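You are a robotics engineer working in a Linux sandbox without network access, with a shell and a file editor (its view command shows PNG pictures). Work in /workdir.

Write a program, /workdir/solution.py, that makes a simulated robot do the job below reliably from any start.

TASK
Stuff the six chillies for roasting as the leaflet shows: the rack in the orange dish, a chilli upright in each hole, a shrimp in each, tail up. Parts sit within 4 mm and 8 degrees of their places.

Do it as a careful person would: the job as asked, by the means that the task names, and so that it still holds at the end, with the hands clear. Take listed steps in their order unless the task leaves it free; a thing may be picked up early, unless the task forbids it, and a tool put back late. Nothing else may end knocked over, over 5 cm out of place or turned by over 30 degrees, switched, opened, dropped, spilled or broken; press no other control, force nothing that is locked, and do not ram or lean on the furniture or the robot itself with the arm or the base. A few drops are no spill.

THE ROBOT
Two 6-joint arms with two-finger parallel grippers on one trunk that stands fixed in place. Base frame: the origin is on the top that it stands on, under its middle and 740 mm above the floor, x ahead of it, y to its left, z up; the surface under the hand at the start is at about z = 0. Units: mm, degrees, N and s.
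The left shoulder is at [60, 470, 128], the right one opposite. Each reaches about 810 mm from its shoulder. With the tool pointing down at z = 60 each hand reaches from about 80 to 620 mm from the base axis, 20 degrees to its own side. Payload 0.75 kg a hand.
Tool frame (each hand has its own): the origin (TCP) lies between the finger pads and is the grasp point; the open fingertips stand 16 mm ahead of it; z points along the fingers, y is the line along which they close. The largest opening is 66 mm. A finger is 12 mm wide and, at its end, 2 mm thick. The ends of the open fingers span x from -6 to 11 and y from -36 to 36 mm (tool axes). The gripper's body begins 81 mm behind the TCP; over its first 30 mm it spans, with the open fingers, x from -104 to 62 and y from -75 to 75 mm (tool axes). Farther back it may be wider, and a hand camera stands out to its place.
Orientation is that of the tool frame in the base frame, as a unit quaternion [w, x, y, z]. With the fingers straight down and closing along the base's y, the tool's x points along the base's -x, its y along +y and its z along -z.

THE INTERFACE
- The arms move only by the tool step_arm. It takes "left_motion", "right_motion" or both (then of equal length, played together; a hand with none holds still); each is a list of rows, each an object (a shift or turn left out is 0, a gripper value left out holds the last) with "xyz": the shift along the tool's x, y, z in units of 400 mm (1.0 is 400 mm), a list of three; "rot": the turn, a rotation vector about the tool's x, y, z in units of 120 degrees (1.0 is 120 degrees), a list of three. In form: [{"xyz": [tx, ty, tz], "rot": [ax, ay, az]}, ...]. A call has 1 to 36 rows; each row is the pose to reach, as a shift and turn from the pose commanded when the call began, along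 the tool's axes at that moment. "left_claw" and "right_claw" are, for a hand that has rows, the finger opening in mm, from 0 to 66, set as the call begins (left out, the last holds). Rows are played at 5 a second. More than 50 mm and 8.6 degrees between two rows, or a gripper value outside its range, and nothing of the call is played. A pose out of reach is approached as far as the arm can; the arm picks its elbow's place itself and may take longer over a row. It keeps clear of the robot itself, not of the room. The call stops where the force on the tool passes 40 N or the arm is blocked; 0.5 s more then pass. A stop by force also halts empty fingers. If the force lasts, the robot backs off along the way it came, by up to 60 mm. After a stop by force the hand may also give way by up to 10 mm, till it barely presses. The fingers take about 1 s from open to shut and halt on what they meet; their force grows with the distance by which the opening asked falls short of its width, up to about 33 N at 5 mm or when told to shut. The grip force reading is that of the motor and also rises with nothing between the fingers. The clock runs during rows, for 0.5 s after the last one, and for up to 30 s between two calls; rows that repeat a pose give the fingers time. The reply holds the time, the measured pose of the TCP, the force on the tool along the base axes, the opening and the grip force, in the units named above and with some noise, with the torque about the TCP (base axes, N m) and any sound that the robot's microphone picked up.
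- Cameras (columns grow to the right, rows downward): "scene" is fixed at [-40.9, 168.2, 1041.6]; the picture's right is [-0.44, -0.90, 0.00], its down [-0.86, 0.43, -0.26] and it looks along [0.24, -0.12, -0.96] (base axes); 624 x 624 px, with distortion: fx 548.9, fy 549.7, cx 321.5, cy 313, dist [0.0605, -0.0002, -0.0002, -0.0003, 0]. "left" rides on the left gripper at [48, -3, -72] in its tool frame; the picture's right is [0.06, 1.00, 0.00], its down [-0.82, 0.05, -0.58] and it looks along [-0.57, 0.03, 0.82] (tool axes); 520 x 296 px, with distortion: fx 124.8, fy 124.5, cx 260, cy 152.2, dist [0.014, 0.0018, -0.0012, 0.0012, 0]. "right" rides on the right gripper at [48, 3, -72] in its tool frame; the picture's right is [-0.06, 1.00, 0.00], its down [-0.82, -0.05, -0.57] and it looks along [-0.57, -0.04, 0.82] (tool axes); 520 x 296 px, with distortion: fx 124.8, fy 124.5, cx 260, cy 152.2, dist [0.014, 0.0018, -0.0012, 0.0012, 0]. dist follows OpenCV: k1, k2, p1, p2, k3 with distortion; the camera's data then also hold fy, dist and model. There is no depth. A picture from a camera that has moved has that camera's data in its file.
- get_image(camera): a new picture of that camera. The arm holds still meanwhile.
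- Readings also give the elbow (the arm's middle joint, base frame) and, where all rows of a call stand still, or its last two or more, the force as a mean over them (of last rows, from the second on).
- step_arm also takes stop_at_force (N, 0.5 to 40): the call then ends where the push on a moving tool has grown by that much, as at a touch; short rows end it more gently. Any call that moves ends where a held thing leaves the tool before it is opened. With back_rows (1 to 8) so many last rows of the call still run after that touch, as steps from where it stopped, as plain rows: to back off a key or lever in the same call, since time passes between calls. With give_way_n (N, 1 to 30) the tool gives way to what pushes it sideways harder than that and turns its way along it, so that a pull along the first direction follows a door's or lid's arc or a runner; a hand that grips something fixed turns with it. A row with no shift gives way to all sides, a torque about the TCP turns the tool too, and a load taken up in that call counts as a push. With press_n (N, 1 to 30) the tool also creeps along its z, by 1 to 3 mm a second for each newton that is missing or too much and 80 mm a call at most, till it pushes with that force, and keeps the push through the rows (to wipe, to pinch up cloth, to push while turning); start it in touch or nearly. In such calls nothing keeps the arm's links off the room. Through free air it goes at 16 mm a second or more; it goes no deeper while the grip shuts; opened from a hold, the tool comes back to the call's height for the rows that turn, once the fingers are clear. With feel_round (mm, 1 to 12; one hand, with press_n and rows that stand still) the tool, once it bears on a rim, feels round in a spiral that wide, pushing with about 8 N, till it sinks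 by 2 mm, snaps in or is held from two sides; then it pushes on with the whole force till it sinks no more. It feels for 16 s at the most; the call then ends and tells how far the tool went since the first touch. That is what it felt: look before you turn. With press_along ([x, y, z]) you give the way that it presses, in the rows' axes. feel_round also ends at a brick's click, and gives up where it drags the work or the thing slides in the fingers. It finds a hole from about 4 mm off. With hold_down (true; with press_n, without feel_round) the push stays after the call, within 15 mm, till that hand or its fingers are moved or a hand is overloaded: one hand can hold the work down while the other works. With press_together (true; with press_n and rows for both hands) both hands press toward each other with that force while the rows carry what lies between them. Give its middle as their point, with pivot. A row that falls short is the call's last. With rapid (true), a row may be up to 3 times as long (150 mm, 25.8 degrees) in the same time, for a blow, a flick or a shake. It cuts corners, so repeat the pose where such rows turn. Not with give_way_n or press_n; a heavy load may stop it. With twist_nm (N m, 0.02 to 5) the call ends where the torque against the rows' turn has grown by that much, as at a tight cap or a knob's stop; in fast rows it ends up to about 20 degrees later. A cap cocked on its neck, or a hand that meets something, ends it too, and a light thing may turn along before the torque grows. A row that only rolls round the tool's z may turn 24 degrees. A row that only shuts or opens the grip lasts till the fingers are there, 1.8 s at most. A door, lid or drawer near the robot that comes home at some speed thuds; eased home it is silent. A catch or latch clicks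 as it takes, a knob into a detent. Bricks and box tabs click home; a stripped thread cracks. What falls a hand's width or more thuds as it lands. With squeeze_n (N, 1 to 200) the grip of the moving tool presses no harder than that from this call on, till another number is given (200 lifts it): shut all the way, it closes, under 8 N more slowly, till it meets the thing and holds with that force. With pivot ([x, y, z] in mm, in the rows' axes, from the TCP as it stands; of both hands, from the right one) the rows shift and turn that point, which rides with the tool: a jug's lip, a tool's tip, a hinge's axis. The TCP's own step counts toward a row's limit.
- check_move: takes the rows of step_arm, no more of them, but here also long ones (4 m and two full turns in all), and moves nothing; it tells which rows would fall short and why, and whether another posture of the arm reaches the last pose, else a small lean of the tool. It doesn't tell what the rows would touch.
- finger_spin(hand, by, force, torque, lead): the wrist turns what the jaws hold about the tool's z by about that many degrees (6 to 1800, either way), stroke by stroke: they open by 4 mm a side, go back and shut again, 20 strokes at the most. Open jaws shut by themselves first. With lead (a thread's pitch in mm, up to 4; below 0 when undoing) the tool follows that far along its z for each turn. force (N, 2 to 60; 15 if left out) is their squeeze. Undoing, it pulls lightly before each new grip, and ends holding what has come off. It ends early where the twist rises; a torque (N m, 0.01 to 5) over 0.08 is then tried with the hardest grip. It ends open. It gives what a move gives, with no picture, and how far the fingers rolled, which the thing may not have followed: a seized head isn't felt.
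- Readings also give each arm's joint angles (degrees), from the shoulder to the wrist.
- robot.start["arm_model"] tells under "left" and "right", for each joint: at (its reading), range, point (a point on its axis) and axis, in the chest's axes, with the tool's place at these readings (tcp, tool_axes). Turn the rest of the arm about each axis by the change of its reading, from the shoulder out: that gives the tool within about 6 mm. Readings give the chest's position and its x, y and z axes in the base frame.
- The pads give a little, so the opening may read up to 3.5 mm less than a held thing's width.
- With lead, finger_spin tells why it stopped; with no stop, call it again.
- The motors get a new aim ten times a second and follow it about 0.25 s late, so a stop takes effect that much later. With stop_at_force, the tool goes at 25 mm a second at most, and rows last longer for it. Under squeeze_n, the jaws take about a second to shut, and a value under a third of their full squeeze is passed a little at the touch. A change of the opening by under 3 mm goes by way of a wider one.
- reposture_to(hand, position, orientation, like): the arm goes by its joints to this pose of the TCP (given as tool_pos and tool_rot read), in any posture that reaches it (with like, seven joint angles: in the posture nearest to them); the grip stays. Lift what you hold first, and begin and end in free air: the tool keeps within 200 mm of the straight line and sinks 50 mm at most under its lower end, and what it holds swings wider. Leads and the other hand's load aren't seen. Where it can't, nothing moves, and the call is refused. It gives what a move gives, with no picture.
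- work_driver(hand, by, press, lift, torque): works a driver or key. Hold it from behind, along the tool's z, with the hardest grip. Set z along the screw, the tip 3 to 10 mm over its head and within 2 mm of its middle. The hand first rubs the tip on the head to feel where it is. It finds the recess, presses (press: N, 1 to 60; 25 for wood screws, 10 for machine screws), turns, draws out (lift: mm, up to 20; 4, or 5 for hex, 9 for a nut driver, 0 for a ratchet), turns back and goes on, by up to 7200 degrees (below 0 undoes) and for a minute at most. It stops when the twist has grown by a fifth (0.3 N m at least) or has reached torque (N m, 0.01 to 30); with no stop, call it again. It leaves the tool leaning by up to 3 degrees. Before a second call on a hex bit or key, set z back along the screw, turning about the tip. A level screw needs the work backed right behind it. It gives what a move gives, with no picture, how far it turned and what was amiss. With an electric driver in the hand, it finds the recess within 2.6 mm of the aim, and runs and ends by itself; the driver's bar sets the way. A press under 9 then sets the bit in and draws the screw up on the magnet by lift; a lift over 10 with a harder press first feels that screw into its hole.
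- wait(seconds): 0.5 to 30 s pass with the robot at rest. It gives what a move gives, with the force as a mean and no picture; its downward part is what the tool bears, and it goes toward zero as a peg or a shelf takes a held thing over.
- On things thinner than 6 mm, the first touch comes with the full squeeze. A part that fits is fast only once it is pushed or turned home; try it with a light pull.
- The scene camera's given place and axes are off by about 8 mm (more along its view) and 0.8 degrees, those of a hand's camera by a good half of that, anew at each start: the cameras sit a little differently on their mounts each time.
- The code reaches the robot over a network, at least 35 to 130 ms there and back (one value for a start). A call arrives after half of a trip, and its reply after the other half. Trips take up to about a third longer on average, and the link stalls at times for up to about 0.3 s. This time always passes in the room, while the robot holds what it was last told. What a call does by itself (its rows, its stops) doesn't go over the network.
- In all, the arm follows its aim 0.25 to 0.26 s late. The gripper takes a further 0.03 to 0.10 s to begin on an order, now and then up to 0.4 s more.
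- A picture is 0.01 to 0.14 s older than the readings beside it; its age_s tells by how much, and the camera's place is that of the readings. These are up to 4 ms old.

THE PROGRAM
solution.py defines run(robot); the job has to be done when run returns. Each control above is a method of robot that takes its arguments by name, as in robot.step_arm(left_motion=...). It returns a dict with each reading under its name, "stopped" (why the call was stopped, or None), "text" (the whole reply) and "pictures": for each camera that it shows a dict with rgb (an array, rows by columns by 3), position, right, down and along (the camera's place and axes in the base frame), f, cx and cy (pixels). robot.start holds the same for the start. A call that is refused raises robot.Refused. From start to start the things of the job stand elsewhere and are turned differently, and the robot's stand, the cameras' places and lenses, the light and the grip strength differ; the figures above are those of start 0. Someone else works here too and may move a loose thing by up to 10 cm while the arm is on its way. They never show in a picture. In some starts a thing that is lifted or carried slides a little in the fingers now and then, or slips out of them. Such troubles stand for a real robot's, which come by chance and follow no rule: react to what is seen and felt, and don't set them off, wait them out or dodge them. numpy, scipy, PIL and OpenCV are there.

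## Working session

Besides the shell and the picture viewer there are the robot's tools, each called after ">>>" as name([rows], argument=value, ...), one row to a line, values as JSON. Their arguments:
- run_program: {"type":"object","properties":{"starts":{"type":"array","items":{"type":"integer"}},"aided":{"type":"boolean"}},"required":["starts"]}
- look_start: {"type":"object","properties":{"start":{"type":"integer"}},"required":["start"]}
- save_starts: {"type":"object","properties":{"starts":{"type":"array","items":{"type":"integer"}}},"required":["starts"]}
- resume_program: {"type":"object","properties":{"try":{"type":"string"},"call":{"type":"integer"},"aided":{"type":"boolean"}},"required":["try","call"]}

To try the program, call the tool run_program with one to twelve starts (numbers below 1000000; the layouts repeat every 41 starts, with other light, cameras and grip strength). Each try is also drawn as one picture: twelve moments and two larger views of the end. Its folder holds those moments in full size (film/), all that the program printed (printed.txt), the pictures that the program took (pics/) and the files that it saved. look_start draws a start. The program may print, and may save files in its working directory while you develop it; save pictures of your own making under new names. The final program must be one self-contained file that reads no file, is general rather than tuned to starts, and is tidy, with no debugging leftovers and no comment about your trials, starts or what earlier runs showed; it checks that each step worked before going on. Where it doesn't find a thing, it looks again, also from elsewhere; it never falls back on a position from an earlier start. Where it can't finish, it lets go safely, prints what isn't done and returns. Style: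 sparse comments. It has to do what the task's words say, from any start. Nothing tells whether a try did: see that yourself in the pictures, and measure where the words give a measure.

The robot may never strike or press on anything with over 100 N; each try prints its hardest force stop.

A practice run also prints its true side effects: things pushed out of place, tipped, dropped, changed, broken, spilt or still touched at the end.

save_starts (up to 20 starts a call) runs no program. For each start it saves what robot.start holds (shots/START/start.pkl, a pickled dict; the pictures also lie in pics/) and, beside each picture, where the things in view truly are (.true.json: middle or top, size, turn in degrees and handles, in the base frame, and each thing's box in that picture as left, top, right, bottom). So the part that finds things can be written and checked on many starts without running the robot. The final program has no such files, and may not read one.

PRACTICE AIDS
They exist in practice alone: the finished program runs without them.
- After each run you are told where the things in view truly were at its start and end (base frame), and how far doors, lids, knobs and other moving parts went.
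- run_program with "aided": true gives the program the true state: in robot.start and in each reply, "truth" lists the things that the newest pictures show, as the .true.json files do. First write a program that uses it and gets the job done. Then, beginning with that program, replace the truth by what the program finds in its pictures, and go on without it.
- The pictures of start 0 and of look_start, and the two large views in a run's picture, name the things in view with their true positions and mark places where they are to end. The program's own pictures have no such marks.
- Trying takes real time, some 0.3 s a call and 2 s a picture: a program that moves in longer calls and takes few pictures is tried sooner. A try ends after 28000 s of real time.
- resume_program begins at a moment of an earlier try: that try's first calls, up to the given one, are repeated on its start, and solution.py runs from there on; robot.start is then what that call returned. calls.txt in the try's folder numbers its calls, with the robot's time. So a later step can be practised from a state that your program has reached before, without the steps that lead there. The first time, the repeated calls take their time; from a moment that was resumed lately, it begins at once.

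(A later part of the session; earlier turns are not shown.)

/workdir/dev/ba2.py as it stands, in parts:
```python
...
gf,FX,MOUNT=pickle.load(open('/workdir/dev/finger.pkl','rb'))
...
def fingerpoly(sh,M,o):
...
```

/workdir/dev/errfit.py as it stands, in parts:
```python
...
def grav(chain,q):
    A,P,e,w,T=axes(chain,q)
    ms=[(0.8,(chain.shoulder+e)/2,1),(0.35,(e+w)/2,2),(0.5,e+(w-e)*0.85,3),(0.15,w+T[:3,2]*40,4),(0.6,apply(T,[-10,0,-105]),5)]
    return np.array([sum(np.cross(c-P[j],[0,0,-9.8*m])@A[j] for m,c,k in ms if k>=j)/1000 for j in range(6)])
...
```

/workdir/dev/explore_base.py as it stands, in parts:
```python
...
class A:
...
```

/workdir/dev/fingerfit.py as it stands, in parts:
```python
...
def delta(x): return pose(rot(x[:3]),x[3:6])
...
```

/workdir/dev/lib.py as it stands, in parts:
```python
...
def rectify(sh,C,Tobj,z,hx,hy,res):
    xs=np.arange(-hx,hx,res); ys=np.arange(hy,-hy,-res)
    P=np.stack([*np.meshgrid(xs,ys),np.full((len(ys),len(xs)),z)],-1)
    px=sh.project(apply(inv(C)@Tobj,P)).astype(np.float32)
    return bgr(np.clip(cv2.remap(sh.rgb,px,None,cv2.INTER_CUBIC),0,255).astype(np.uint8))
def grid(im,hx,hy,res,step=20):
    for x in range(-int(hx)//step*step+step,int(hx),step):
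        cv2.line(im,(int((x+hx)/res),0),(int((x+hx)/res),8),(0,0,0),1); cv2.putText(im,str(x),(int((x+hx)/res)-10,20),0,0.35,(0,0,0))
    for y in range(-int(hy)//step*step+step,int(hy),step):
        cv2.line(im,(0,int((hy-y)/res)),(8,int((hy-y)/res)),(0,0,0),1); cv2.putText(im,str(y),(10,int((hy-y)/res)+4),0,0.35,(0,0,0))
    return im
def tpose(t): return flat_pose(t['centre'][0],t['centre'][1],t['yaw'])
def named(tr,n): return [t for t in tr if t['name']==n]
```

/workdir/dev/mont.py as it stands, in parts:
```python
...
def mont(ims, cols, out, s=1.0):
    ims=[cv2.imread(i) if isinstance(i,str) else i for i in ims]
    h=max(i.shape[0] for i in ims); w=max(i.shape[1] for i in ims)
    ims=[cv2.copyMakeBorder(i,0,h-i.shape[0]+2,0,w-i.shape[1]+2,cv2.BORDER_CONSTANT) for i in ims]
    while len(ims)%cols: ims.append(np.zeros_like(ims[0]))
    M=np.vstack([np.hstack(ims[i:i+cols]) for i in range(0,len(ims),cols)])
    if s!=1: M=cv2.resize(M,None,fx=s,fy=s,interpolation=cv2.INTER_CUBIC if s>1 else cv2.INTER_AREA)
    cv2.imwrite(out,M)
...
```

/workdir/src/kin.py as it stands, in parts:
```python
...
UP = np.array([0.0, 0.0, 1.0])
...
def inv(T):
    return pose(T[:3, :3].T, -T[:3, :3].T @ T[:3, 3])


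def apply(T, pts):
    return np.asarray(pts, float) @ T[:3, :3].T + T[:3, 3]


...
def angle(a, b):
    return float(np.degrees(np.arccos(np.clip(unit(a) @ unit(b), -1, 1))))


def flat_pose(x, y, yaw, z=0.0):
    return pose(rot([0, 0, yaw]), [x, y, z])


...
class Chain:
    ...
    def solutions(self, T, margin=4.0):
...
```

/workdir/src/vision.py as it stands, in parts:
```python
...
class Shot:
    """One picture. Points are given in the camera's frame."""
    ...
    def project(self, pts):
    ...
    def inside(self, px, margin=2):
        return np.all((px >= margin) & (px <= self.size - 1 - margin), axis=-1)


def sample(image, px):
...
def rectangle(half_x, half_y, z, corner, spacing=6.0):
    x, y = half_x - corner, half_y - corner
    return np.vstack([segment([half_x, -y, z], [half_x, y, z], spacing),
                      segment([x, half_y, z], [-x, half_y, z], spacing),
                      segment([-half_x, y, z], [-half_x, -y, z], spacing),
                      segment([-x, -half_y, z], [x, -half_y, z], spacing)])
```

```bash
cd /workdir; cat > dev/t.py <<'EOF'
exec(open('/workdir/dev/ba.py').read().split("if __name__")[0])
state,V=pickle.load(open('dev/ba2.pkl','rb'))
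for j in range(6):
    rows=[];y=[]
    for a,b in zip(V[:-1],V[1:]):
        if a['run']==b['run'] and a['side']==b['side'] and len(b['r'])>200:
            sg=Chain(b['side']).signs[j]
            rows.append([np.sign(b['q'][j]-a['q'][j])*sg,np.tanh(b['grav'][j]/0.03),np.sin(np.radians(b['q'][j]*sg)),np.cos(np.radians(b['q'][j])),1]); y.append(b['e'][j])
    c=np.linalg.lstsq(np.array(rows),np.array(y),rcond=None)[0]; print(j,c,np.std(y),np.std(np.array(rows)@c-y),len(y))
ims=[]
for s in V:
    sh=Shot(s['pic']); T=flat_pose(*state[s['run'],'roasting dish']); d=apply(inv(T),s['C'][:3,3]); p=sh.project(apply(inv(s['C']),T[:3,3]))
    if abs(d[0])<80 and abs(d[1])<60 and p[1]<140 and p[1]>50:
        im=rectify(sh,s['C'],T,26,125,85,0.33)
        for hx,hy,c in((98,67,(255,0,0)),(95.75,63.9,(0,255,0))):
            for q in rectangle(hx,hy,0,10)[:,0]: cv2.circle(im,(int(round((q[0]+125)/.33)),int(round((85-q[1])/.33))),1,c,-1)
        ims.append(im); print(d)
mont(ims[:4],2,'v/a.png')
EOF
python3 dev/t.py
```

```text
0 [ 0.01 -0.   -0.03  0.17 -0.11] 0.11286644739358105 0.1071059985233873 42
1 [-0.04  0.04 -0.19  0.01  0.04] 0.15158369873328226 0.1324488377504009 42
2 [ 0.03  0.05 -0.15  0.    0.05] 0.1985160651097191 0.19645107650944407 42
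3 [ 0.02 -0.15 -0.19  0.71 -0.65] 0.19080496427123597 0.16722114395292179 42
4 [ 0.02 -0.01  0.1   0.01 -0.12] 0.17594531588590043 0.1724483399666491 42
5 [-0.    0.19  0.05 -0.01  0.02] 0.1912057524038121 0.1825552322178033 42
[-28.27 -46.18 242.3 ]
[ 20.37   6.41 253.18]
[ 13.1   11.7  240.29]
[  3.15  28.18 198.77]
[ 17.98 -26.09 224.63]
[ 10.05  59.07 214.14]
[ 29.41  44.49 228.91]
[ 22.81   1.95 204.6 ]
[-22.89  -9.63 242.39]
[-70.59  59.29 207.3 ]
[ 33.99 -21.29 208.3 ]
[ 57.77  22.41 201.53]
[-10.83  41.09 224.59]
[-29.14 -28.49 188.9 ]
[-15.24  27.   209.48]
[-25.63 -41.6  213.07]
[-19.84  14.34 214.54]
[-49.38  53.37 211.89]
[-73.14  20.22 224.2 ]
```

View /workdir/v/a.png

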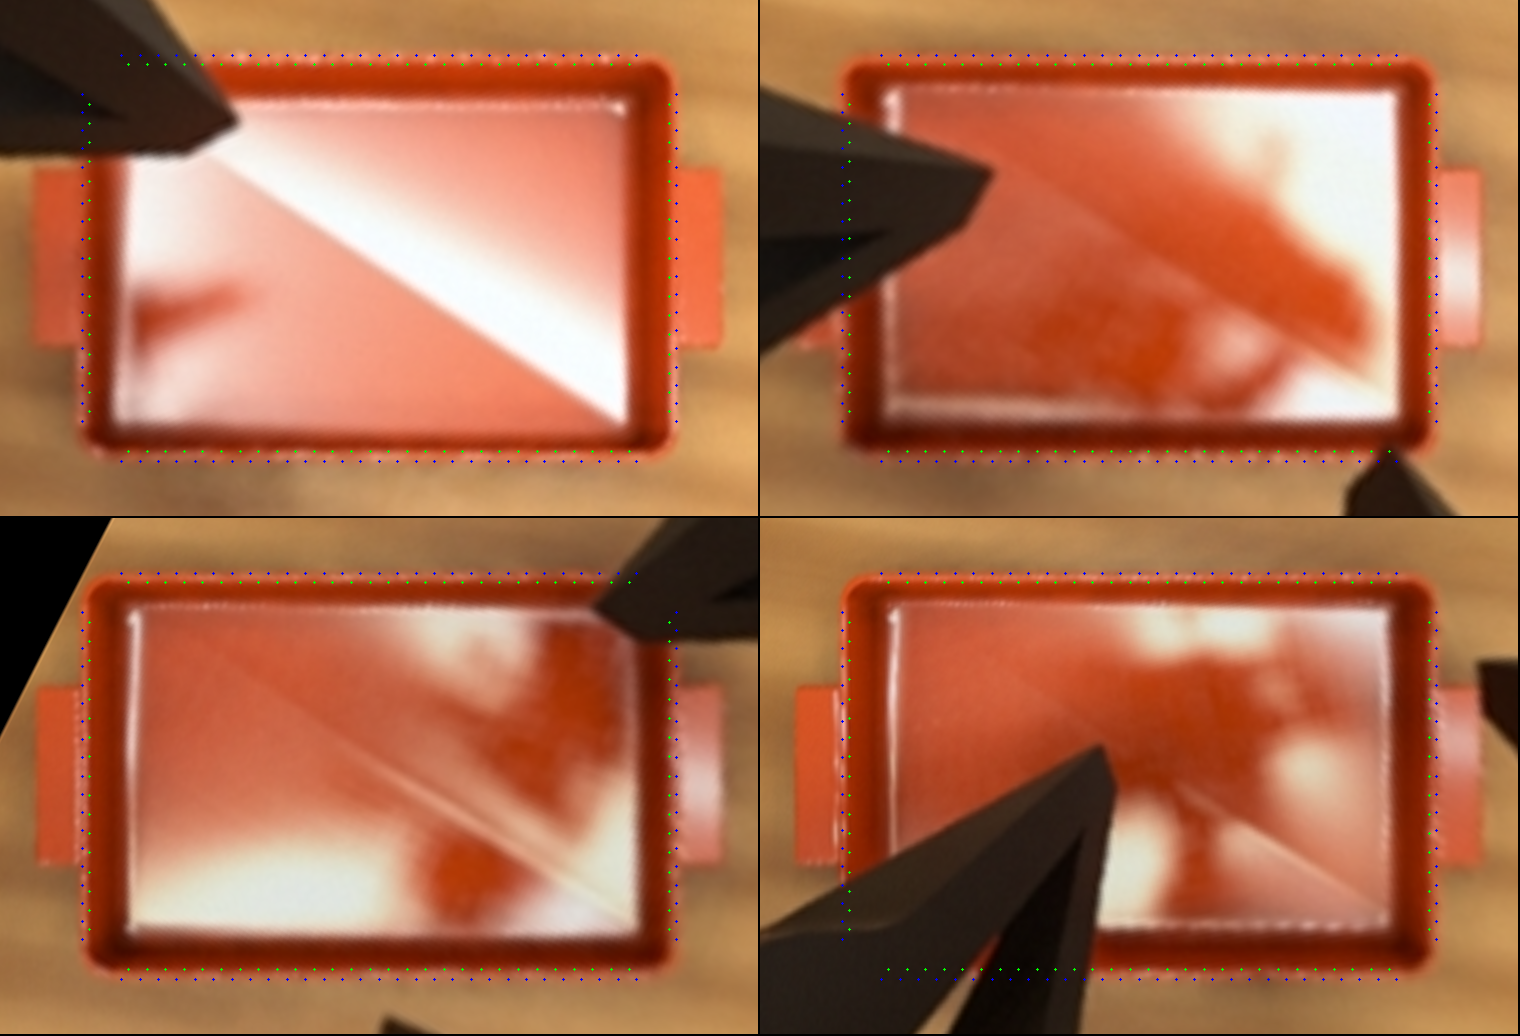

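```bash
cd /workdir; cat > dev/t.py <<'EOF'
exec(open('/workdir/dev/ba.py').read().split("if __name__")[0])
state,V=pickle.load(open('dev/ba2.pkl','rb'))
for name,z,offy,out in(('whole shrimp',16,82,'a'),('hollow chilli',21,65,'b')):
    c=[]
    for s in V:
        sh=Shot(s['pic'])
        for t in named(s['truth'],name):
            T=flat_pose(*t['centre'][:2],t['yaw']); P=np.array(t['centre']); d=s['C'][:3,3]-P; p=sh.project(apply(inv(s['C']),P))
            if 25<p[1]<115 and 120<p[0]<400: c.append((angle(d,UP)+np.linalg.norm(d)*0.12,s,T,d))
    c.sort(key=lambda x:x[0]); ims=[]
    for _,s,T,d in c[:8]:
        ims.append(grid(rectify(Shot(s['pic']),s['C'],T,z,50,50,0.26),50,50,0.26,10)); print(s['run'],d@T[:3,:3])
    mont(ims,4,f'v/{out}.png')
EOF
python3 dev/t.py
```

```text
005_start3 [ -1.4   19.11 206.76]
005_start3 [-18.85  22.73 177.82]
005_start38 [-20.11  21.01 182.46]
005_start0 [  8.52 -35.4  137.73]
005_start0 [ 14.46  32.46 178.52]
005_start9 [ 34.55 -17.64 165.66]
005_start3 [-11.75 -38.84 164.52]
005_start3 [ 25.56  30.13 190.65]
005_start38 [  2.09  11.37 162.06]
005_start0 [ -2.    -7.58 200.83]
005_start38 [-21.67   9.76 202.43]
005_start38 [  4.12  36.09 163.57]
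005_start3 [-19.75 -40.35 193.95]
005_start3 [ -9.11 -51.16 146.48]
005_start3 [-31.93 -41.52 132.64]
005_start38 [ 44.94 -23.38 202.43]
```

View /workdir/v/a.png

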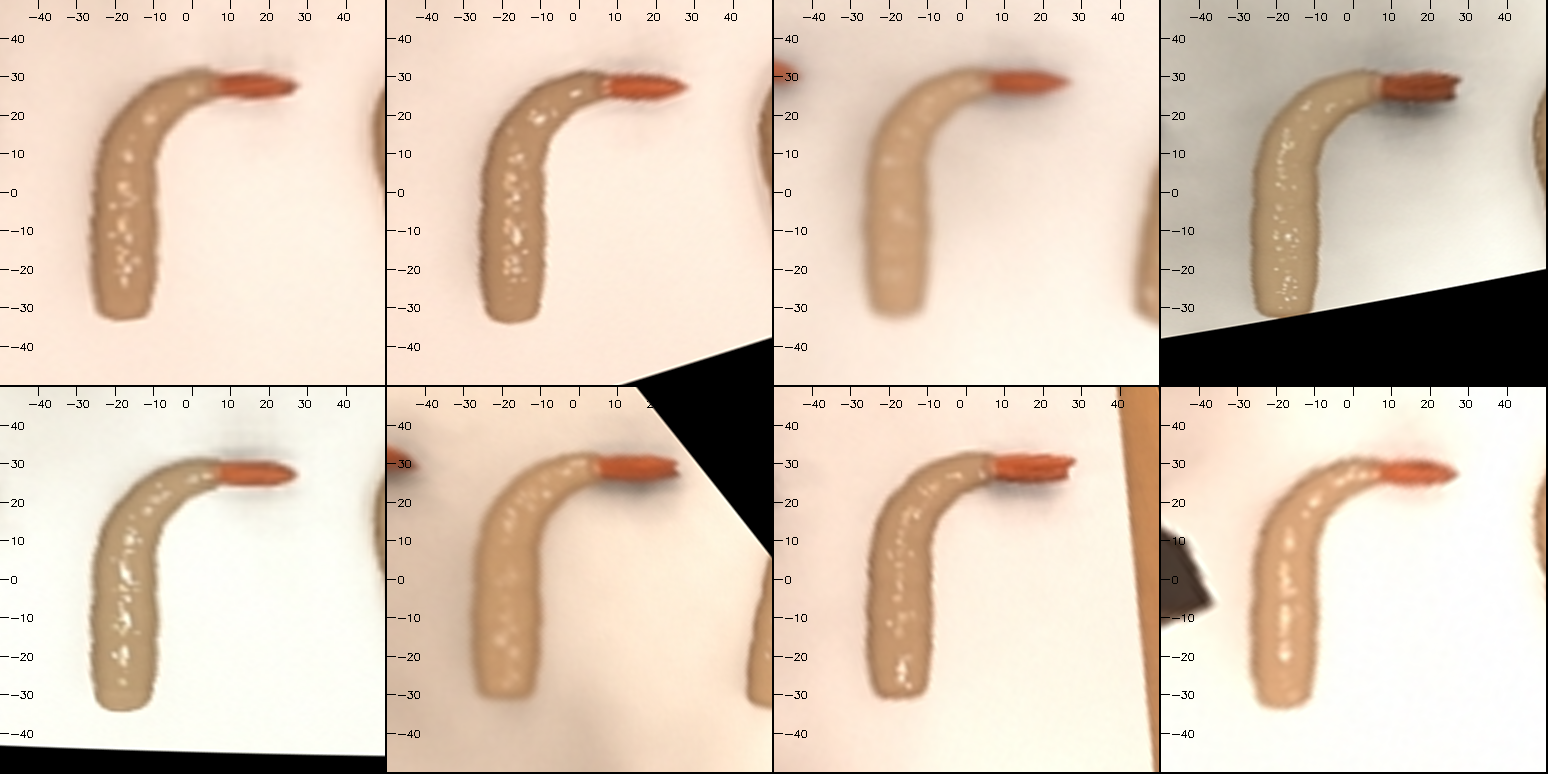

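View /workdir/v/b.png

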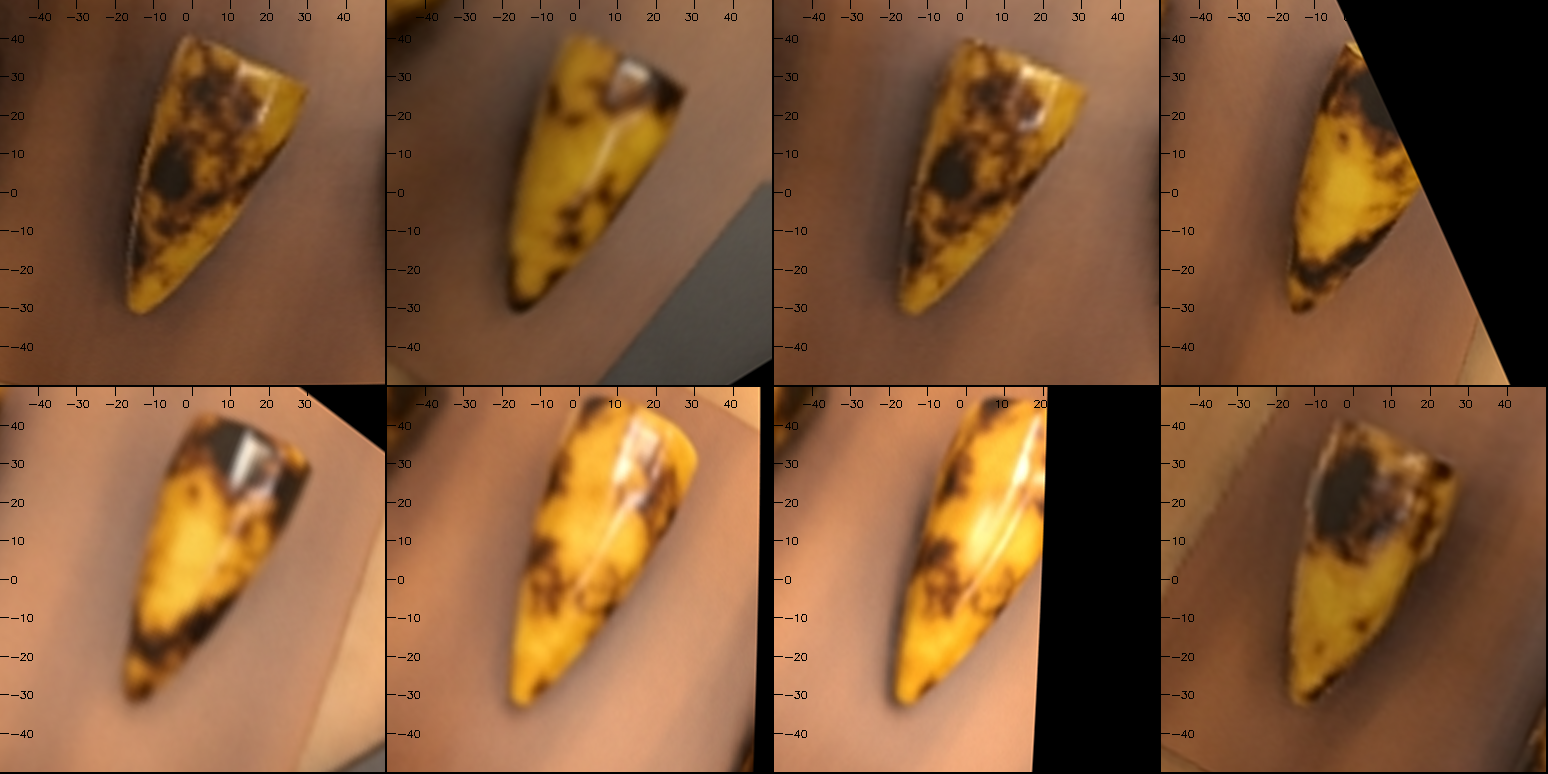

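```bash
cd /workdir; cat > dev/t.py <<'EOF'
exec(open('/workdir/dev/errfit.py').read().split("if __name__=='__main__':\n  for")[0])
for run in ['004_start12','005_start0','005_start3','005_start9','005_start38']:
    LOG=pickle.load(open(f'runs/{run}/log.pkl','rb'))
    for side in('left','right'):
        ch=Chain(side); prev=None; D=[]; last=np.zeros(6)
        for e in LOG:
            if e[0]=='step' and e[1]==side:
                q=np.delete(e[3][side+'_joint angles'],2); sol=ch.solutions(e[2],-3)
                if not sol: prev=None; continue
                c=min(sol,key=lambda s:abs(s-q).sum())
                if prev is not None:
                    d=c-prev
                    if abs(d).max()>1e-6: last=d
                    else: D.append(np.r_[last*ch.signs,(q-c)*ch.signs,grav(ch,q)])
                prev=c
        D=np.array(D)
        if len(D)<12: continue
        out=[]
        for j in range(6):
            ok=abs(D[:,j])>2; A=np.c_[np.sign(D[ok,j]),np.ones(ok.sum())]; y=D[ok,6+j]; c=np.linalg.lstsq(A,y,rcond=None)[0]
            out.append(f'[{c[0]:.2f} {c[1]:.2f} sd {np.std(A@c-y):.2f}]')
        print(run,side,len(D),*out)
LOG=pickle.load(open(f'runs/004_start12/log.pkl','rb')); ch=Chain('left')
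for e in [e for e in LOG if e[0]=='step' and e[1]=='left'][12:34]:
    q=np.delete(e[3]['left_joint angles'],2); c=min(ch.solutions(e[2],-3),key=lambda s:abs(s-q).sum()); print(c,q-c)
EOF
python3 dev/t.py
```

```text
005_start0 left 27 [-0.16 -0.08 sd 0.15] [-0.35 0.35 sd 0.44] [-0.29 -0.13 sd 0.27] [0.00 0.36 sd 0.36] [-0.18 0.15 sd 0.17] [-0.31 -0.12 sd 0.28]
005_start0 right 13 [-0.43 0.15 sd 0.46] [-0.38 -0.37 sd 0.23] [-0.37 0.28 sd 0.14] [-0.04 0.38 sd 0.05] [-0.14 -0.14 sd 0.17] [-0.41 0.09 sd 0.72]
005_start3 left 27 [-0.01 0.03 sd 0.24] [-0.54 0.43 sd 0.46] [-0.34 -0.17 sd 0.41] [-0.08 -0.13 sd 0.37] [-0.17 0.09 sd 0.29] [-0.24 0.13 sd 0.33]
005_start3 right 13 [-0.10 0.14 sd 0.07] [-0.44 0.52 sd 0.18] [-0.24 -0.12 sd 0.23] [-0.17 -0.53 sd 0.06] [0.00 0.06 sd 0.15] [-0.22 0.33 sd 0.16]
005_start9 left 13 [-0.09 0.15 sd 0.11] [-0.49 0.10 sd 0.07] [-0.28 0.06 sd 0.20] [-0.03 -0.45 sd 0.17] [-0.23 0.00 sd 0.13] [-0.15 0.41 sd 0.25]
005_start9 right 27 [-0.09 -0.11 sd 0.13] [-0.55 0.30 sd 0.38] [-0.29 -0.12 sd 0.34] [-0.07 -0.04 sd 0.22] [-0.14 0.15 sd 0.24] [-0.12 -0.13 sd 0.26]
005_start38 left 27 [-0.15 -0.00 sd 0.23] [-0.45 0.32 sd 0.35] [-0.31 0.05 sd 0.19] [-0.07 0.49 sd 0.43] [-0.10 -0.11 sd 0.17] [-0.16 -0.12 sd 0.37]
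005_start38 right 27 [-0.06 0.09 sd 0.24] [-0.48 0.78 sd 0.55] [-0.22 -0.18 sd 0.63] [-0.11 -0.95 sd 0.25] [0.16 0.25 sd 0.35] [-0.12 0.25 sd 0.33]
[ 35.89  15.46 110.96 -18.81  89.57 -23.81] [-0.09 -0.76  0.84  0.01 -0.07  0.11]
[ 35.89  15.69 111.08 -18.82  89.25 -23.7 ] [-0.09 -0.49  0.52  0.02 -0.05  0.1 ]
[ 35.89  15.92 111.2  -18.82  88.92 -23.59] [-0.09 -0.52  0.4   0.02 -0.22  0.09]
[ 35.89  16.15 111.31 -18.82  88.59 -23.48] [-0.09 -0.55  0.29 -0.08 -0.19  0.08]
[ 35.89  16.38 111.42 -18.82  88.27 -23.37] [-0.09 -0.48  0.18 -0.08 -0.17 -0.03]
[ 35.89  16.61 111.53 -18.83  87.94 -23.26] [-0.09 -0.31  0.07 -0.07 -0.04  0.06]
[ 35.89  16.38 111.42 -18.82  88.27 -23.37] [ 0.01 -0.08  0.18 -0.08 -0.47  0.17]
[ 35.89  16.15 111.31 -18.82  88.59 -23.48] [ 0.01  0.15  0.19 -0.08 -0.29  0.28]
[ 35.89  15.92 111.2  -18.82  88.92 -23.59] [ 0.01  0.38  0.2  -0.08 -0.32  0.29]
[ 35.89  15.69 111.08 -18.82  89.25 -23.7 ] [ 0.01  0.61  0.02 -0.08 -0.35  0.3 ]
[ 35.89  15.46 110.96 -18.81  89.57 -23.81] [ 0.01  0.84  0.14 -0.09 -0.27  0.21]
[ 36.06  15.22 111.35 -18.71  89.49 -23.63] [-0.16  1.08 -0.35 -0.29 -0.09  0.03]
[ 36.24  14.97 111.74 -18.61  89.4  -23.45] [-0.24  0.93 -0.64 -0.29 -0.   -0.15]
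[ 36.42  14.72 112.12 -18.5   89.32 -23.27] [-0.12  0.98 -0.62 -0.4   0.08 -0.03]
[ 36.61  14.48 112.5  -18.39  89.23 -23.09] [-0.11  0.92 -0.6  -0.41  0.17 -0.01]
[ 36.79  14.23 112.88 -18.28  89.15 -22.9 ] [-0.09  0.87 -0.48 -0.42  0.05  0.  ]
[ 36.61  14.48 112.5  -18.39  89.23 -23.09] [ 0.09  0.62 -0.   -0.31 -0.03  0.19]
[ 36.42  14.72 112.12 -18.5   89.32 -23.27] [ 0.18  0.38  0.38 -0.2  -0.12  0.37]
[ 36.24  14.97 111.74 -18.61  89.4  -23.45] [ 0.06  0.13  0.26 -0.09 -0.1   0.15]
[ 36.06  15.22 111.35 -18.71  89.49 -23.63] [ 0.14 -0.12  0.35 -0.09 -0.19  0.23]
[ 35.89  15.46 110.96 -18.81  89.57 -23.81] [ 0.11 -0.36  0.34 -0.09 -0.17  0.21]
[ 33.57  -2.14 107.02 -21.4  109.13 -33.27] [ 0.03  1.24 -0.22  0.   -0.43  0.17]
```

```bash
cd /workdir; cat > dev/t.py <<'EOF'
exec(open('/workdir/dev/ba2.py').read().split("NG=13")[0])
state,V=pickle.load(open('dev/ba2.pkl','rb'))
rng=np.random.default_rng(0)
def U(a,b,n=60): return rng.uniform(a,b,(n,3))
D={}; 
for s in V:
    sh=Shot(s['pic']); mask=fingerpoly(sh,MOUNT[s['side']]@delta(state[s['run'],s['side']][6:]),66)
    F=np.dstack([np.log((sh.soft[...,0]+8)/(sh.soft[...,1]+8)),np.log((sh.soft[...,1]+8)/(sh.soft[...,2]+8)),np.log(sh.soft[...,1]+8)])
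    P=lambda n: flat_pose(*state[s['run'],n])
    reg={'rack':apply(P('chilli rack'),np.vstack([U([-80,-10,42],[80,10,42])])),'dishfloor':apply(P('roasting dish'),U([-60,-35,2],[60,35,2])),
      'dishrim':apply(P('roasting dish'),np.vstack([U([-80,64,20],[80,64,23]),U([-80,-64,20],[80,-64,23])])),
      'white':apply(P('shrimp board'),U([-10,-100,8],[10,100,8])),'green':apply(P('shrimp board'),np.vstack([U([130,-90,7],[132,90,7]),U([-132,-90,7],[-130,90,7])])),'brown':apply(P('chilli board'),U([-8,-100,8],[8,100,8])),
      'shrimp':np.vstack([apply(tpose(t),U([-20,-25,16],[-16,5,16],10)) for t in named(s['truth'],'whole shrimp')]),
      'tail':np.vstack([apply(tpose(t),U([12,28,15],[20,28,15],10)) for t in named(s['truth'],'whole shrimp')]),
      'chilli':np.vstack([apply(tpose(t),np.outer(rng.uniform(-20,15,10),[.41,.91,.16])+[0,0,21]+rng.normal(size=(10,3))*2) for t in named(s['truth'],'hollow chilli')])}
    f=F[::3,::3][(mask[::3,::3]==0)]; w=f[(f[:,0]>0.15)&(f[:,0]<0.55)&(f[:,1]>0.45)&(f[:,1]<1.1)]; wood=np.median(w,0); D.setdefault('woodref',[]).append(np.r_[wood,0,0,0][None])
    for k,pts in reg.items():
        Pc=apply(inv(s['C']),pts); p=sh.project(Pc); ok=sh.inside(p)&(sample(mask,p)<.5)&(Pc[:,2]>0.45*np.linalg.norm(Pc,axis=1))&(np.linalg.norm(Pc,axis=1)<330)
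        v=sample(F,p[ok]); D.setdefault(k,[]).append(np.c_[v,v-wood])
    D.setdefault('wood',[]).append(np.c_[w,w-wood][::30])
for k,v in D.items():
    v=np.vstack(v); q=np.percentile(v,[5,25,50,75,95],axis=0); print(f'{k:10s}',len(v),'r',q[:,0],'b',q[:,1],'| r',q[:,3],'b',q[:,4],'l',q[[0,2,4],5])
EOF
python3 dev/t.py
```

```text
woodref    142 r [0.27 0.33 0.34 0.36 0.37] b [0.49 0.51 0.52 0.54 0.56] | r [0. 0. 0. 0. 0.] b [0. 0. 0. 0. 0.] l [0. 0. 0.]
rack       2579 r [0.06 0.1  0.12 0.14 0.17] b [0.07 0.12 0.13 0.16 0.19] | r [-0.28 -0.23 -0.21 -0.2  -0.19] b [-0.46 -0.4  -0.37 -0.35 -0.32] l [-0.12  0.08  0.45]
dishfloor  3673 r [0.03 0.47 0.67 0.78 0.94] b [0.06 0.24 0.37 0.49 0.72] | r [-0.31  0.14  0.33  0.44  0.59] b [-0.46 -0.27 -0.14 -0.02  0.19] l [-0.51 -0.1   0.5 ]
dishrim    6807 r [0.68 0.83 1.   1.13 1.24] b [0.35 0.56 0.81 1.1  1.57] | r [0.34 0.5  0.66 0.78 0.91] b [-0.17  0.04  0.29  0.58  1.06] l [-1.07 -0.7  -0.22]
white      2015 r [-0.    0.    0.05  0.08  0.12] b [0.   0.05 0.07 0.08 0.11] | r [-0.36 -0.3  -0.28 -0.26 -0.24] b [-0.51 -0.48 -0.46 -0.45 -0.44] l [0.28 0.44 0.55]
green      4216 r [-0.24 -0.19 -0.17 -0.14 -0.08] b [0.81 1.18 1.28 1.4  1.61] | r [-0.54 -0.53 -0.51 -0.5  -0.4 ] b [0.29 0.66 0.76 0.88 1.07] l [-0.13  0.1   0.3 ]
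brown      1922 r [0.24 0.32 0.38 0.43 0.49] b [0.23 0.29 0.35 0.45 0.54] | r [-0.05 -0.01  0.04  0.09  0.14] b [-0.3  -0.25 -0.2  -0.1   0.  ] l [-0.57 -0.23  0.05]
shrimp     2061 r [0.15 0.2  0.23 0.25 0.26] b [0.22 0.25 0.27 0.28 0.31] | r [-0.15 -0.13 -0.12 -0.11 -0.1 ] b [-0.31 -0.28 -0.26 -0.25 -0.22] l [-0.04  0.06  0.18]
tail       1847 r [0.37 0.51 0.56 0.61 0.66] b [0.19 0.31 0.38 0.42 0.47] | r [0.04 0.17 0.24 0.27 0.31] b [-0.33 -0.22 -0.15 -0.11 -0.06] l [-0.71 -0.44 -0.17]
chilli     1961 r [0.21 0.3  0.36 0.44 0.53] b [0.5  0.9  1.16 1.33 1.47] | r [-0.11 -0.03  0.03  0.1   0.19] b [-0.05  0.36  0.62  0.79  0.93] l [-0.95 -0.07  0.33]
wood       19179 r [0.26 0.31 0.34 0.37 0.47] b [0.46 0.49 0.53 0.56 0.61] | r [-0.05 -0.02 -0.    0.03  0.12] b [-0.07 -0.03 -0.    0.03  0.08] l [-0.52 -0.    0.19]
```

```bash
cd /workdir && ls -la . src dev runs && cat src/kin.py && cat src/vision.py
```

```text
.:
total 44
drwxr-xr-x  9 agent agent 4096 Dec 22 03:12 .
drwxr-xr-x 22 root  root  4096 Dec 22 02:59 ..
drwxr-xr-x  2 agent agent 4096 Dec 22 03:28 dev
drwxr-xr-x  2 agent agent 4096 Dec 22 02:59 pics
drwxr-xr-x  8 agent agent 4096 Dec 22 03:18 runs
drwxr-xr-x 42 agent agent 4096 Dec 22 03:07 shots
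-rw-r--r--  1 agent agent 7869 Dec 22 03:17 solution.py
drwxr-xr-x  2 agent agent 4096 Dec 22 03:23 src
drwxr-xr-x  3 agent agent 4096 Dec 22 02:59 start0
drwxr-xr-x  2 agent agent 4096 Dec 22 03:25 v

dev:
total 130864
drwxr-xr-x 2 agent agent     4096 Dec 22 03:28 .
drwxr-xr-x 9 agent agent     4096 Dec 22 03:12 ..
-rw-r--r-- 1 agent agent 15316323 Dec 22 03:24 005_start0.pkl
-rw-r--r-- 1 agent agent 15290718 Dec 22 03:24 005_start3.pkl
-rw-r--r-- 1 agent agent 22114137 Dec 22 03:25 005_start38.pkl
-rw-r--r-- 1 agent agent 15310430 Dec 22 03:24 005_start9.pkl
-rw-r--r-- 1 agent agent     4682 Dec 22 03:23 ba.py
-rw-r--r-- 1 agent agent 65897574 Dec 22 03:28 ba2.pkl
-rw-r--r-- 1 agent agent     5522 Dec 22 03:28 ba2.py
-rw-r--r-- 1 agent agent     1628 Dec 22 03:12 e1.py
-rw-r--r-- 1 agent agent     2177 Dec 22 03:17 e2.py
-rw-r--r-- 1 agent agent     1968 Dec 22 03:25 errfit.py
-rw-r--r-- 1 agent agent     2026 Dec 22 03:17 explore_base.py
-rw-r--r-- 1 agent agent     7537 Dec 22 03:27 finger.pkl
-rw-r--r-- 1 agent agent     4077 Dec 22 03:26 fingerfit.py
-rw-r--r-- 1 agent agent     2000 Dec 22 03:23 lib.py
-rw-r--r-- 1 agent agent      651 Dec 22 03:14 mont.py
-rw-r--r-- 1 agent agent     2033 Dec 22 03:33 t.py

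runs:
total 32
drwxr-xr-x 8 agent agent 4096 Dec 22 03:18 .
drwxr-xr-x 9 agent agent 4096 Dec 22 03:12 ..
drwxr-xr-x 3 agent agent 4096 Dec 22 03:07 003_start12
drwxr-xr-x 4 agent agent 4096 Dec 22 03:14 004_start12
drwxr-xr-x 4 agent agent 4096 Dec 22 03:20 005_start0
drwxr-xr-x 4 agent agent 4096 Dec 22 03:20 005_start3
drwxr-xr-x 4 agent agent 4096 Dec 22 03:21 005_start38
drwxr-xr-x 4 agent agent 4096 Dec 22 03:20 005_start9

src:
total 16
drwxr-xr-x 2 agent agent 4096 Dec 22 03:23 .
drwxr-xr-x 9 agent agent 4096 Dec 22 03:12 ..
-rw-r--r-- 1 agent agent 3666 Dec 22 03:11 kin.py
-rw-r--r-- 1 agent agent 3775 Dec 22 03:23 vision.py
import time

import cv2
import numpy as np
from scipy import ndimage
from scipy.optimize import least_squares
from scipy.spatial.transform import Rotation

UP = np.array([0.0, 0.0, 1.0])


# ---------------------------------------------------------------- geometry

def unit(v):
    v = np.asarray(v, float)
    return v / np.linalg.norm(v, axis=-1, keepdims=True)


def rot(vec_deg):
    return cv2.Rodrigues(np.radians(np.asarray(vec_deg, float)))[0]


def rotvec(R):
    return Rotation.from_matrix(R).as_rotvec(degrees=True)


def pose(R=None, p=(0, 0, 0)):
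    T = np.eye(4)
    if R is not None:
        T[:3, :3] = R
    T[:3, 3] = p
    return T


def inv(T):
    return pose(T[:3, :3].T, -T[:3, :3].T @ T[:3, 3])


def apply(T, pts):
    return np.asarray(pts, float) @ T[:3, :3].T + T[:3, 3]


def shifted(T, d):
    return pose(T[:3, :3], T[:3, 3] + d)


def heading(deg):
    return np.array([np.cos(np.radians(deg)), np.sin(np.radians(deg)), 0.0])


def bearing(v):
    return float(np.degrees(np.arctan2(v[1], v[0])))


def wrap(deg, period=360.0):
    return (deg + period / 2) % period - period / 2


def angle(a, b):
    return float(np.degrees(np.arccos(np.clip(unit(a) @ unit(b), -1, 1))))


def flat_pose(x, y, yaw, z=0.0):
    return pose(rot([0, 0, yaw]), [x, y, z])


def tool_axes(head, lean):
    """Fingers down, the tool's x along `head`, the fingers swung toward it by `lean`."""
    return rot([0, 0, head]) @ rot([0, -lean, 0]) @ np.diag([1.0, -1.0, -1.0])


def blend(A, B, s):
    turn = rotvec(A[:3, :3].T @ B[:3, :3])
    return pose(A[:3, :3] @ rot(turn * s), A[:3, 3] + (B[:3, 3] - A[:3, 3]) * s)


def gap(A, B):
    return np.linalg.norm(A[:3, 3] - B[:3, 3]), np.linalg.norm(rotvec(A[:3, :3].T @ B[:3, :3]))


# -------------------------------------------------------------- kinematics

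UPPER, FORE, HAND, KINK = 305.9, 300.0, 199.7, 11.31
LIMITS = np.array([[-175, 175], [-104, 70], [2, 178], [-175, 175], [-105, 126], [-175, 175]], float)
FLANGE = np.array([[0, 0, 1], [0, 1, 0], [-1, 0, 0]], float)


class Chain:
    def __init__(self, side):
        s = 1.0 if side == "left" else -1.0
        self.shoulder = np.array([60.0, 470.0 * s, 128.0])
        self.signs = np.array([-s, 1, 1, -s, 1, -s])

    def frames(self, q):
        a = np.asarray(q, float) * self.signs
        R1 = rot([0, 0, a[0]])
        elbow = self.shoulder + R1 @ rot([0, a[1] + KINK, 0]) @ [0, 0, UPPER]
        R3 = R1 @ rot([0, a[1] + a[2] - 90, 0])
        wrist = elbow + R3[:, 0] * FORE
        R6 = R3 @ rot([a[3], 0, 0]) @ rot([0, a[4], 0]) @ rot([a[5], 0, 0])
        return elbow, wrist, pose(R6 @ FLANGE, wrist + R6[:, 0] * HAND)

    def forward(self, q):
        return self.frames(q)[2]

    def solutions(self, T, margin=4.0):
        w = T[:3, 3] - T[:3, 2] * HAND - self.shoulder
        d = np.linalg.norm(w)
        if not 120 < d < UPPER + FORE - 8:
            return []
        bend = np.degrees(np.arccos((d * d - UPPER ** 2 - FORE ** 2) / (2 * UPPER * FORE)))
        inner = np.degrees(np.arccos((d * d + UPPER ** 2 - FORE ** 2) / (2 * d * UPPER)))
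        a = [bearing(w), angle(w, UP) - inner - KINK, bend + KINK]
        M = (rot([0, 0, a[0]]) @ rot([0, a[1] + a[2] - 90, 0])).T @ T[:3, :3] @ FLANGE.T
        pitch = np.degrees(np.arccos(np.clip(M[0, 0], -1, 1)))
        r1 = np.degrees(np.arctan2(M[1, 0], -M[2, 0]))
        r2 = np.degrees(np.arctan2(M[0, 1], M[0, 2]))
        both = [a + [r1, pitch, r2], a + [wrap(r1 + 180), -pitch, wrap(r2 + 180)]]
        both = [np.array(q) * self.signs for q in both]
        return [q for q in both if np.all(q > LIMITS[:, 0] + margin) and np.all(q < LIMITS[:, 1] - margin)]


# ----------------------------------------------------------------- pictures

class Shot:
    """One picture. Points are given in the camera's frame."""

    def __init__(self, pic):
        self.rgb = np.asarray(pic["rgb"], np.float32)
        self.soft = cv2.GaussianBlur(self.rgb, (0, 0), 0.6)
        self.focal = np.array([pic["f"], pic.get("fy", pic["f"])], float)
        self.centre = np.array([pic["cx"], pic["cy"]], float)
        self.dist = np.asarray(pic.get("dist", np.zeros(5)), float)
        axes = np.array([pic["right"], pic["down"], pic["along"]], float).T
        self.given = pose(Rotation.from_matrix(axes).as_matrix(), pic["position"])
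        self.size = np.array(self.rgb.shape[1::-1])

    def project(self, pts):
        z = np.maximum(pts[..., 2], 0.3 * np.hypot(pts[..., 0], pts[..., 1]) + 1e-6)
        x, y = pts[..., 0] / z, pts[..., 1] / z
        k1, k2, p1, p2, k3 = self.dist
        r2 = x * x + y * y
        k = 1 + r2 * (k1 + r2 * (k2 + r2 * k3))
        u = x * k + 2 * p1 * x * y + p2 * (r2 + 2 * x * x)
        v = y * k + p1 * (r2 + 2 * y * y) + 2 * p2 * x * y
        return np.stack([u, v], -1) * self.focal + self.centre

    def rays(self, px):
        xy = (np.asarray(px, float).reshape(-1, 1, 2) - self.centre) / self.focal
        xy = cv2.undistortPoints(xy, np.eye(3), self.dist)[:, 0]
        return unit(np.c_[xy, np.ones(len(xy))])

    def inside(self, px, margin=2):
        return np.all((px >= margin) & (px <= self.size - 1 - margin), axis=-1)


def sample(image, px):
    flat = np.asarray(px, np.float32).reshape(-1, 2)
    n = len(flat)
    grid = np.zeros((n // 512 + 1, 512, 2), np.float32)
    grid.reshape(-1, 2)[:n] = flat
    out = cv2.remap(image, grid, None, cv2.INTER_LINEAR, borderMode=cv2.BORDER_REPLICATE)
    return out.reshape((-1,) + image.shape[2:])[:n].reshape(np.shape(px)[:-1] + image.shape[2:])


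def find_edges(image, px, normal, reach, signed=False):
    """Offset along each normal of the clearest edge nearby, and its contrast."""
    s = np.arange(-reach - 1.5, reach + 1.51, 0.5)
    side = normal[:, ::-1] * [1, -1]
    line = px[:, None] + s[None, :, None] * normal[:, None]
    profile = sum(sample(image, line + k * side[:, None]) for k in (-1, 0, 1)) / 3
    step = profile[:, 4:] - profile[:, :-4]
    if signed:
        g = np.maximum(step, 0)
    else:
        g = np.linalg.norm(step, axis=2) / (60 + profile.mean(axis=(1, 2)))[:, None]
    s = s[3:-3]
    before, here, after = g[:, :-2], g[:, 1:-1], g[:, 2:]
    score = np.sqrt(here) * ((here >= before) & (here > after)) * np.exp(-0.5 * (s / reach) ** 2)
    rows, k = np.arange(len(px)), score.argmax(axis=1)
    a, b, c = before[rows, k], here[rows, k], after[rows, k]
    offset = s[k] + 0.25 * np.clip((c - a) / np.maximum(2 * b - a - c, 1e-6), -1, 1)
    return offset, b * (score[rows, k] > 0)


def segment(a, b, spacing=4.0):
    a, b = np.asarray(a, float), np.asarray(b, float)
    n = max(2, int(np.linalg.norm(b - a) / spacing))
    pts = a + (b - a) * ((np.arange(n) + 0.5) / n)[:, None]
    return np.stack([pts, np.tile(unit(b - a), (n, 1))], 1)


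def arc(centre, radius, start=0.0, end=360.0, n=20):
    a = np.radians(start + (end - start) * (np.arange(n) + 0.5) / n)
    c, s = np.cos(a), np.sin(a)
    return np.stack([np.asarray(centre, float) + radius * np.c_[c, s, 0 * a], np.c_[-s, c, 0 * a]], 1)


def rectangle(half_x, half_y, z, corner, spacing=6.0):
    x, y = half_x - corner, half_y - corner
    return np.vstack([segment([half_x, -y, z], [half_x, y, z], spacing),
                      segment([x, half_y, z], [-x, half_y, z], spacing),
                      segment([-half_x, y, z], [-half_x, -y, z], spacing),
                      segment([-x, -half_y, z], [x, -half_y, z], spacing)])
```

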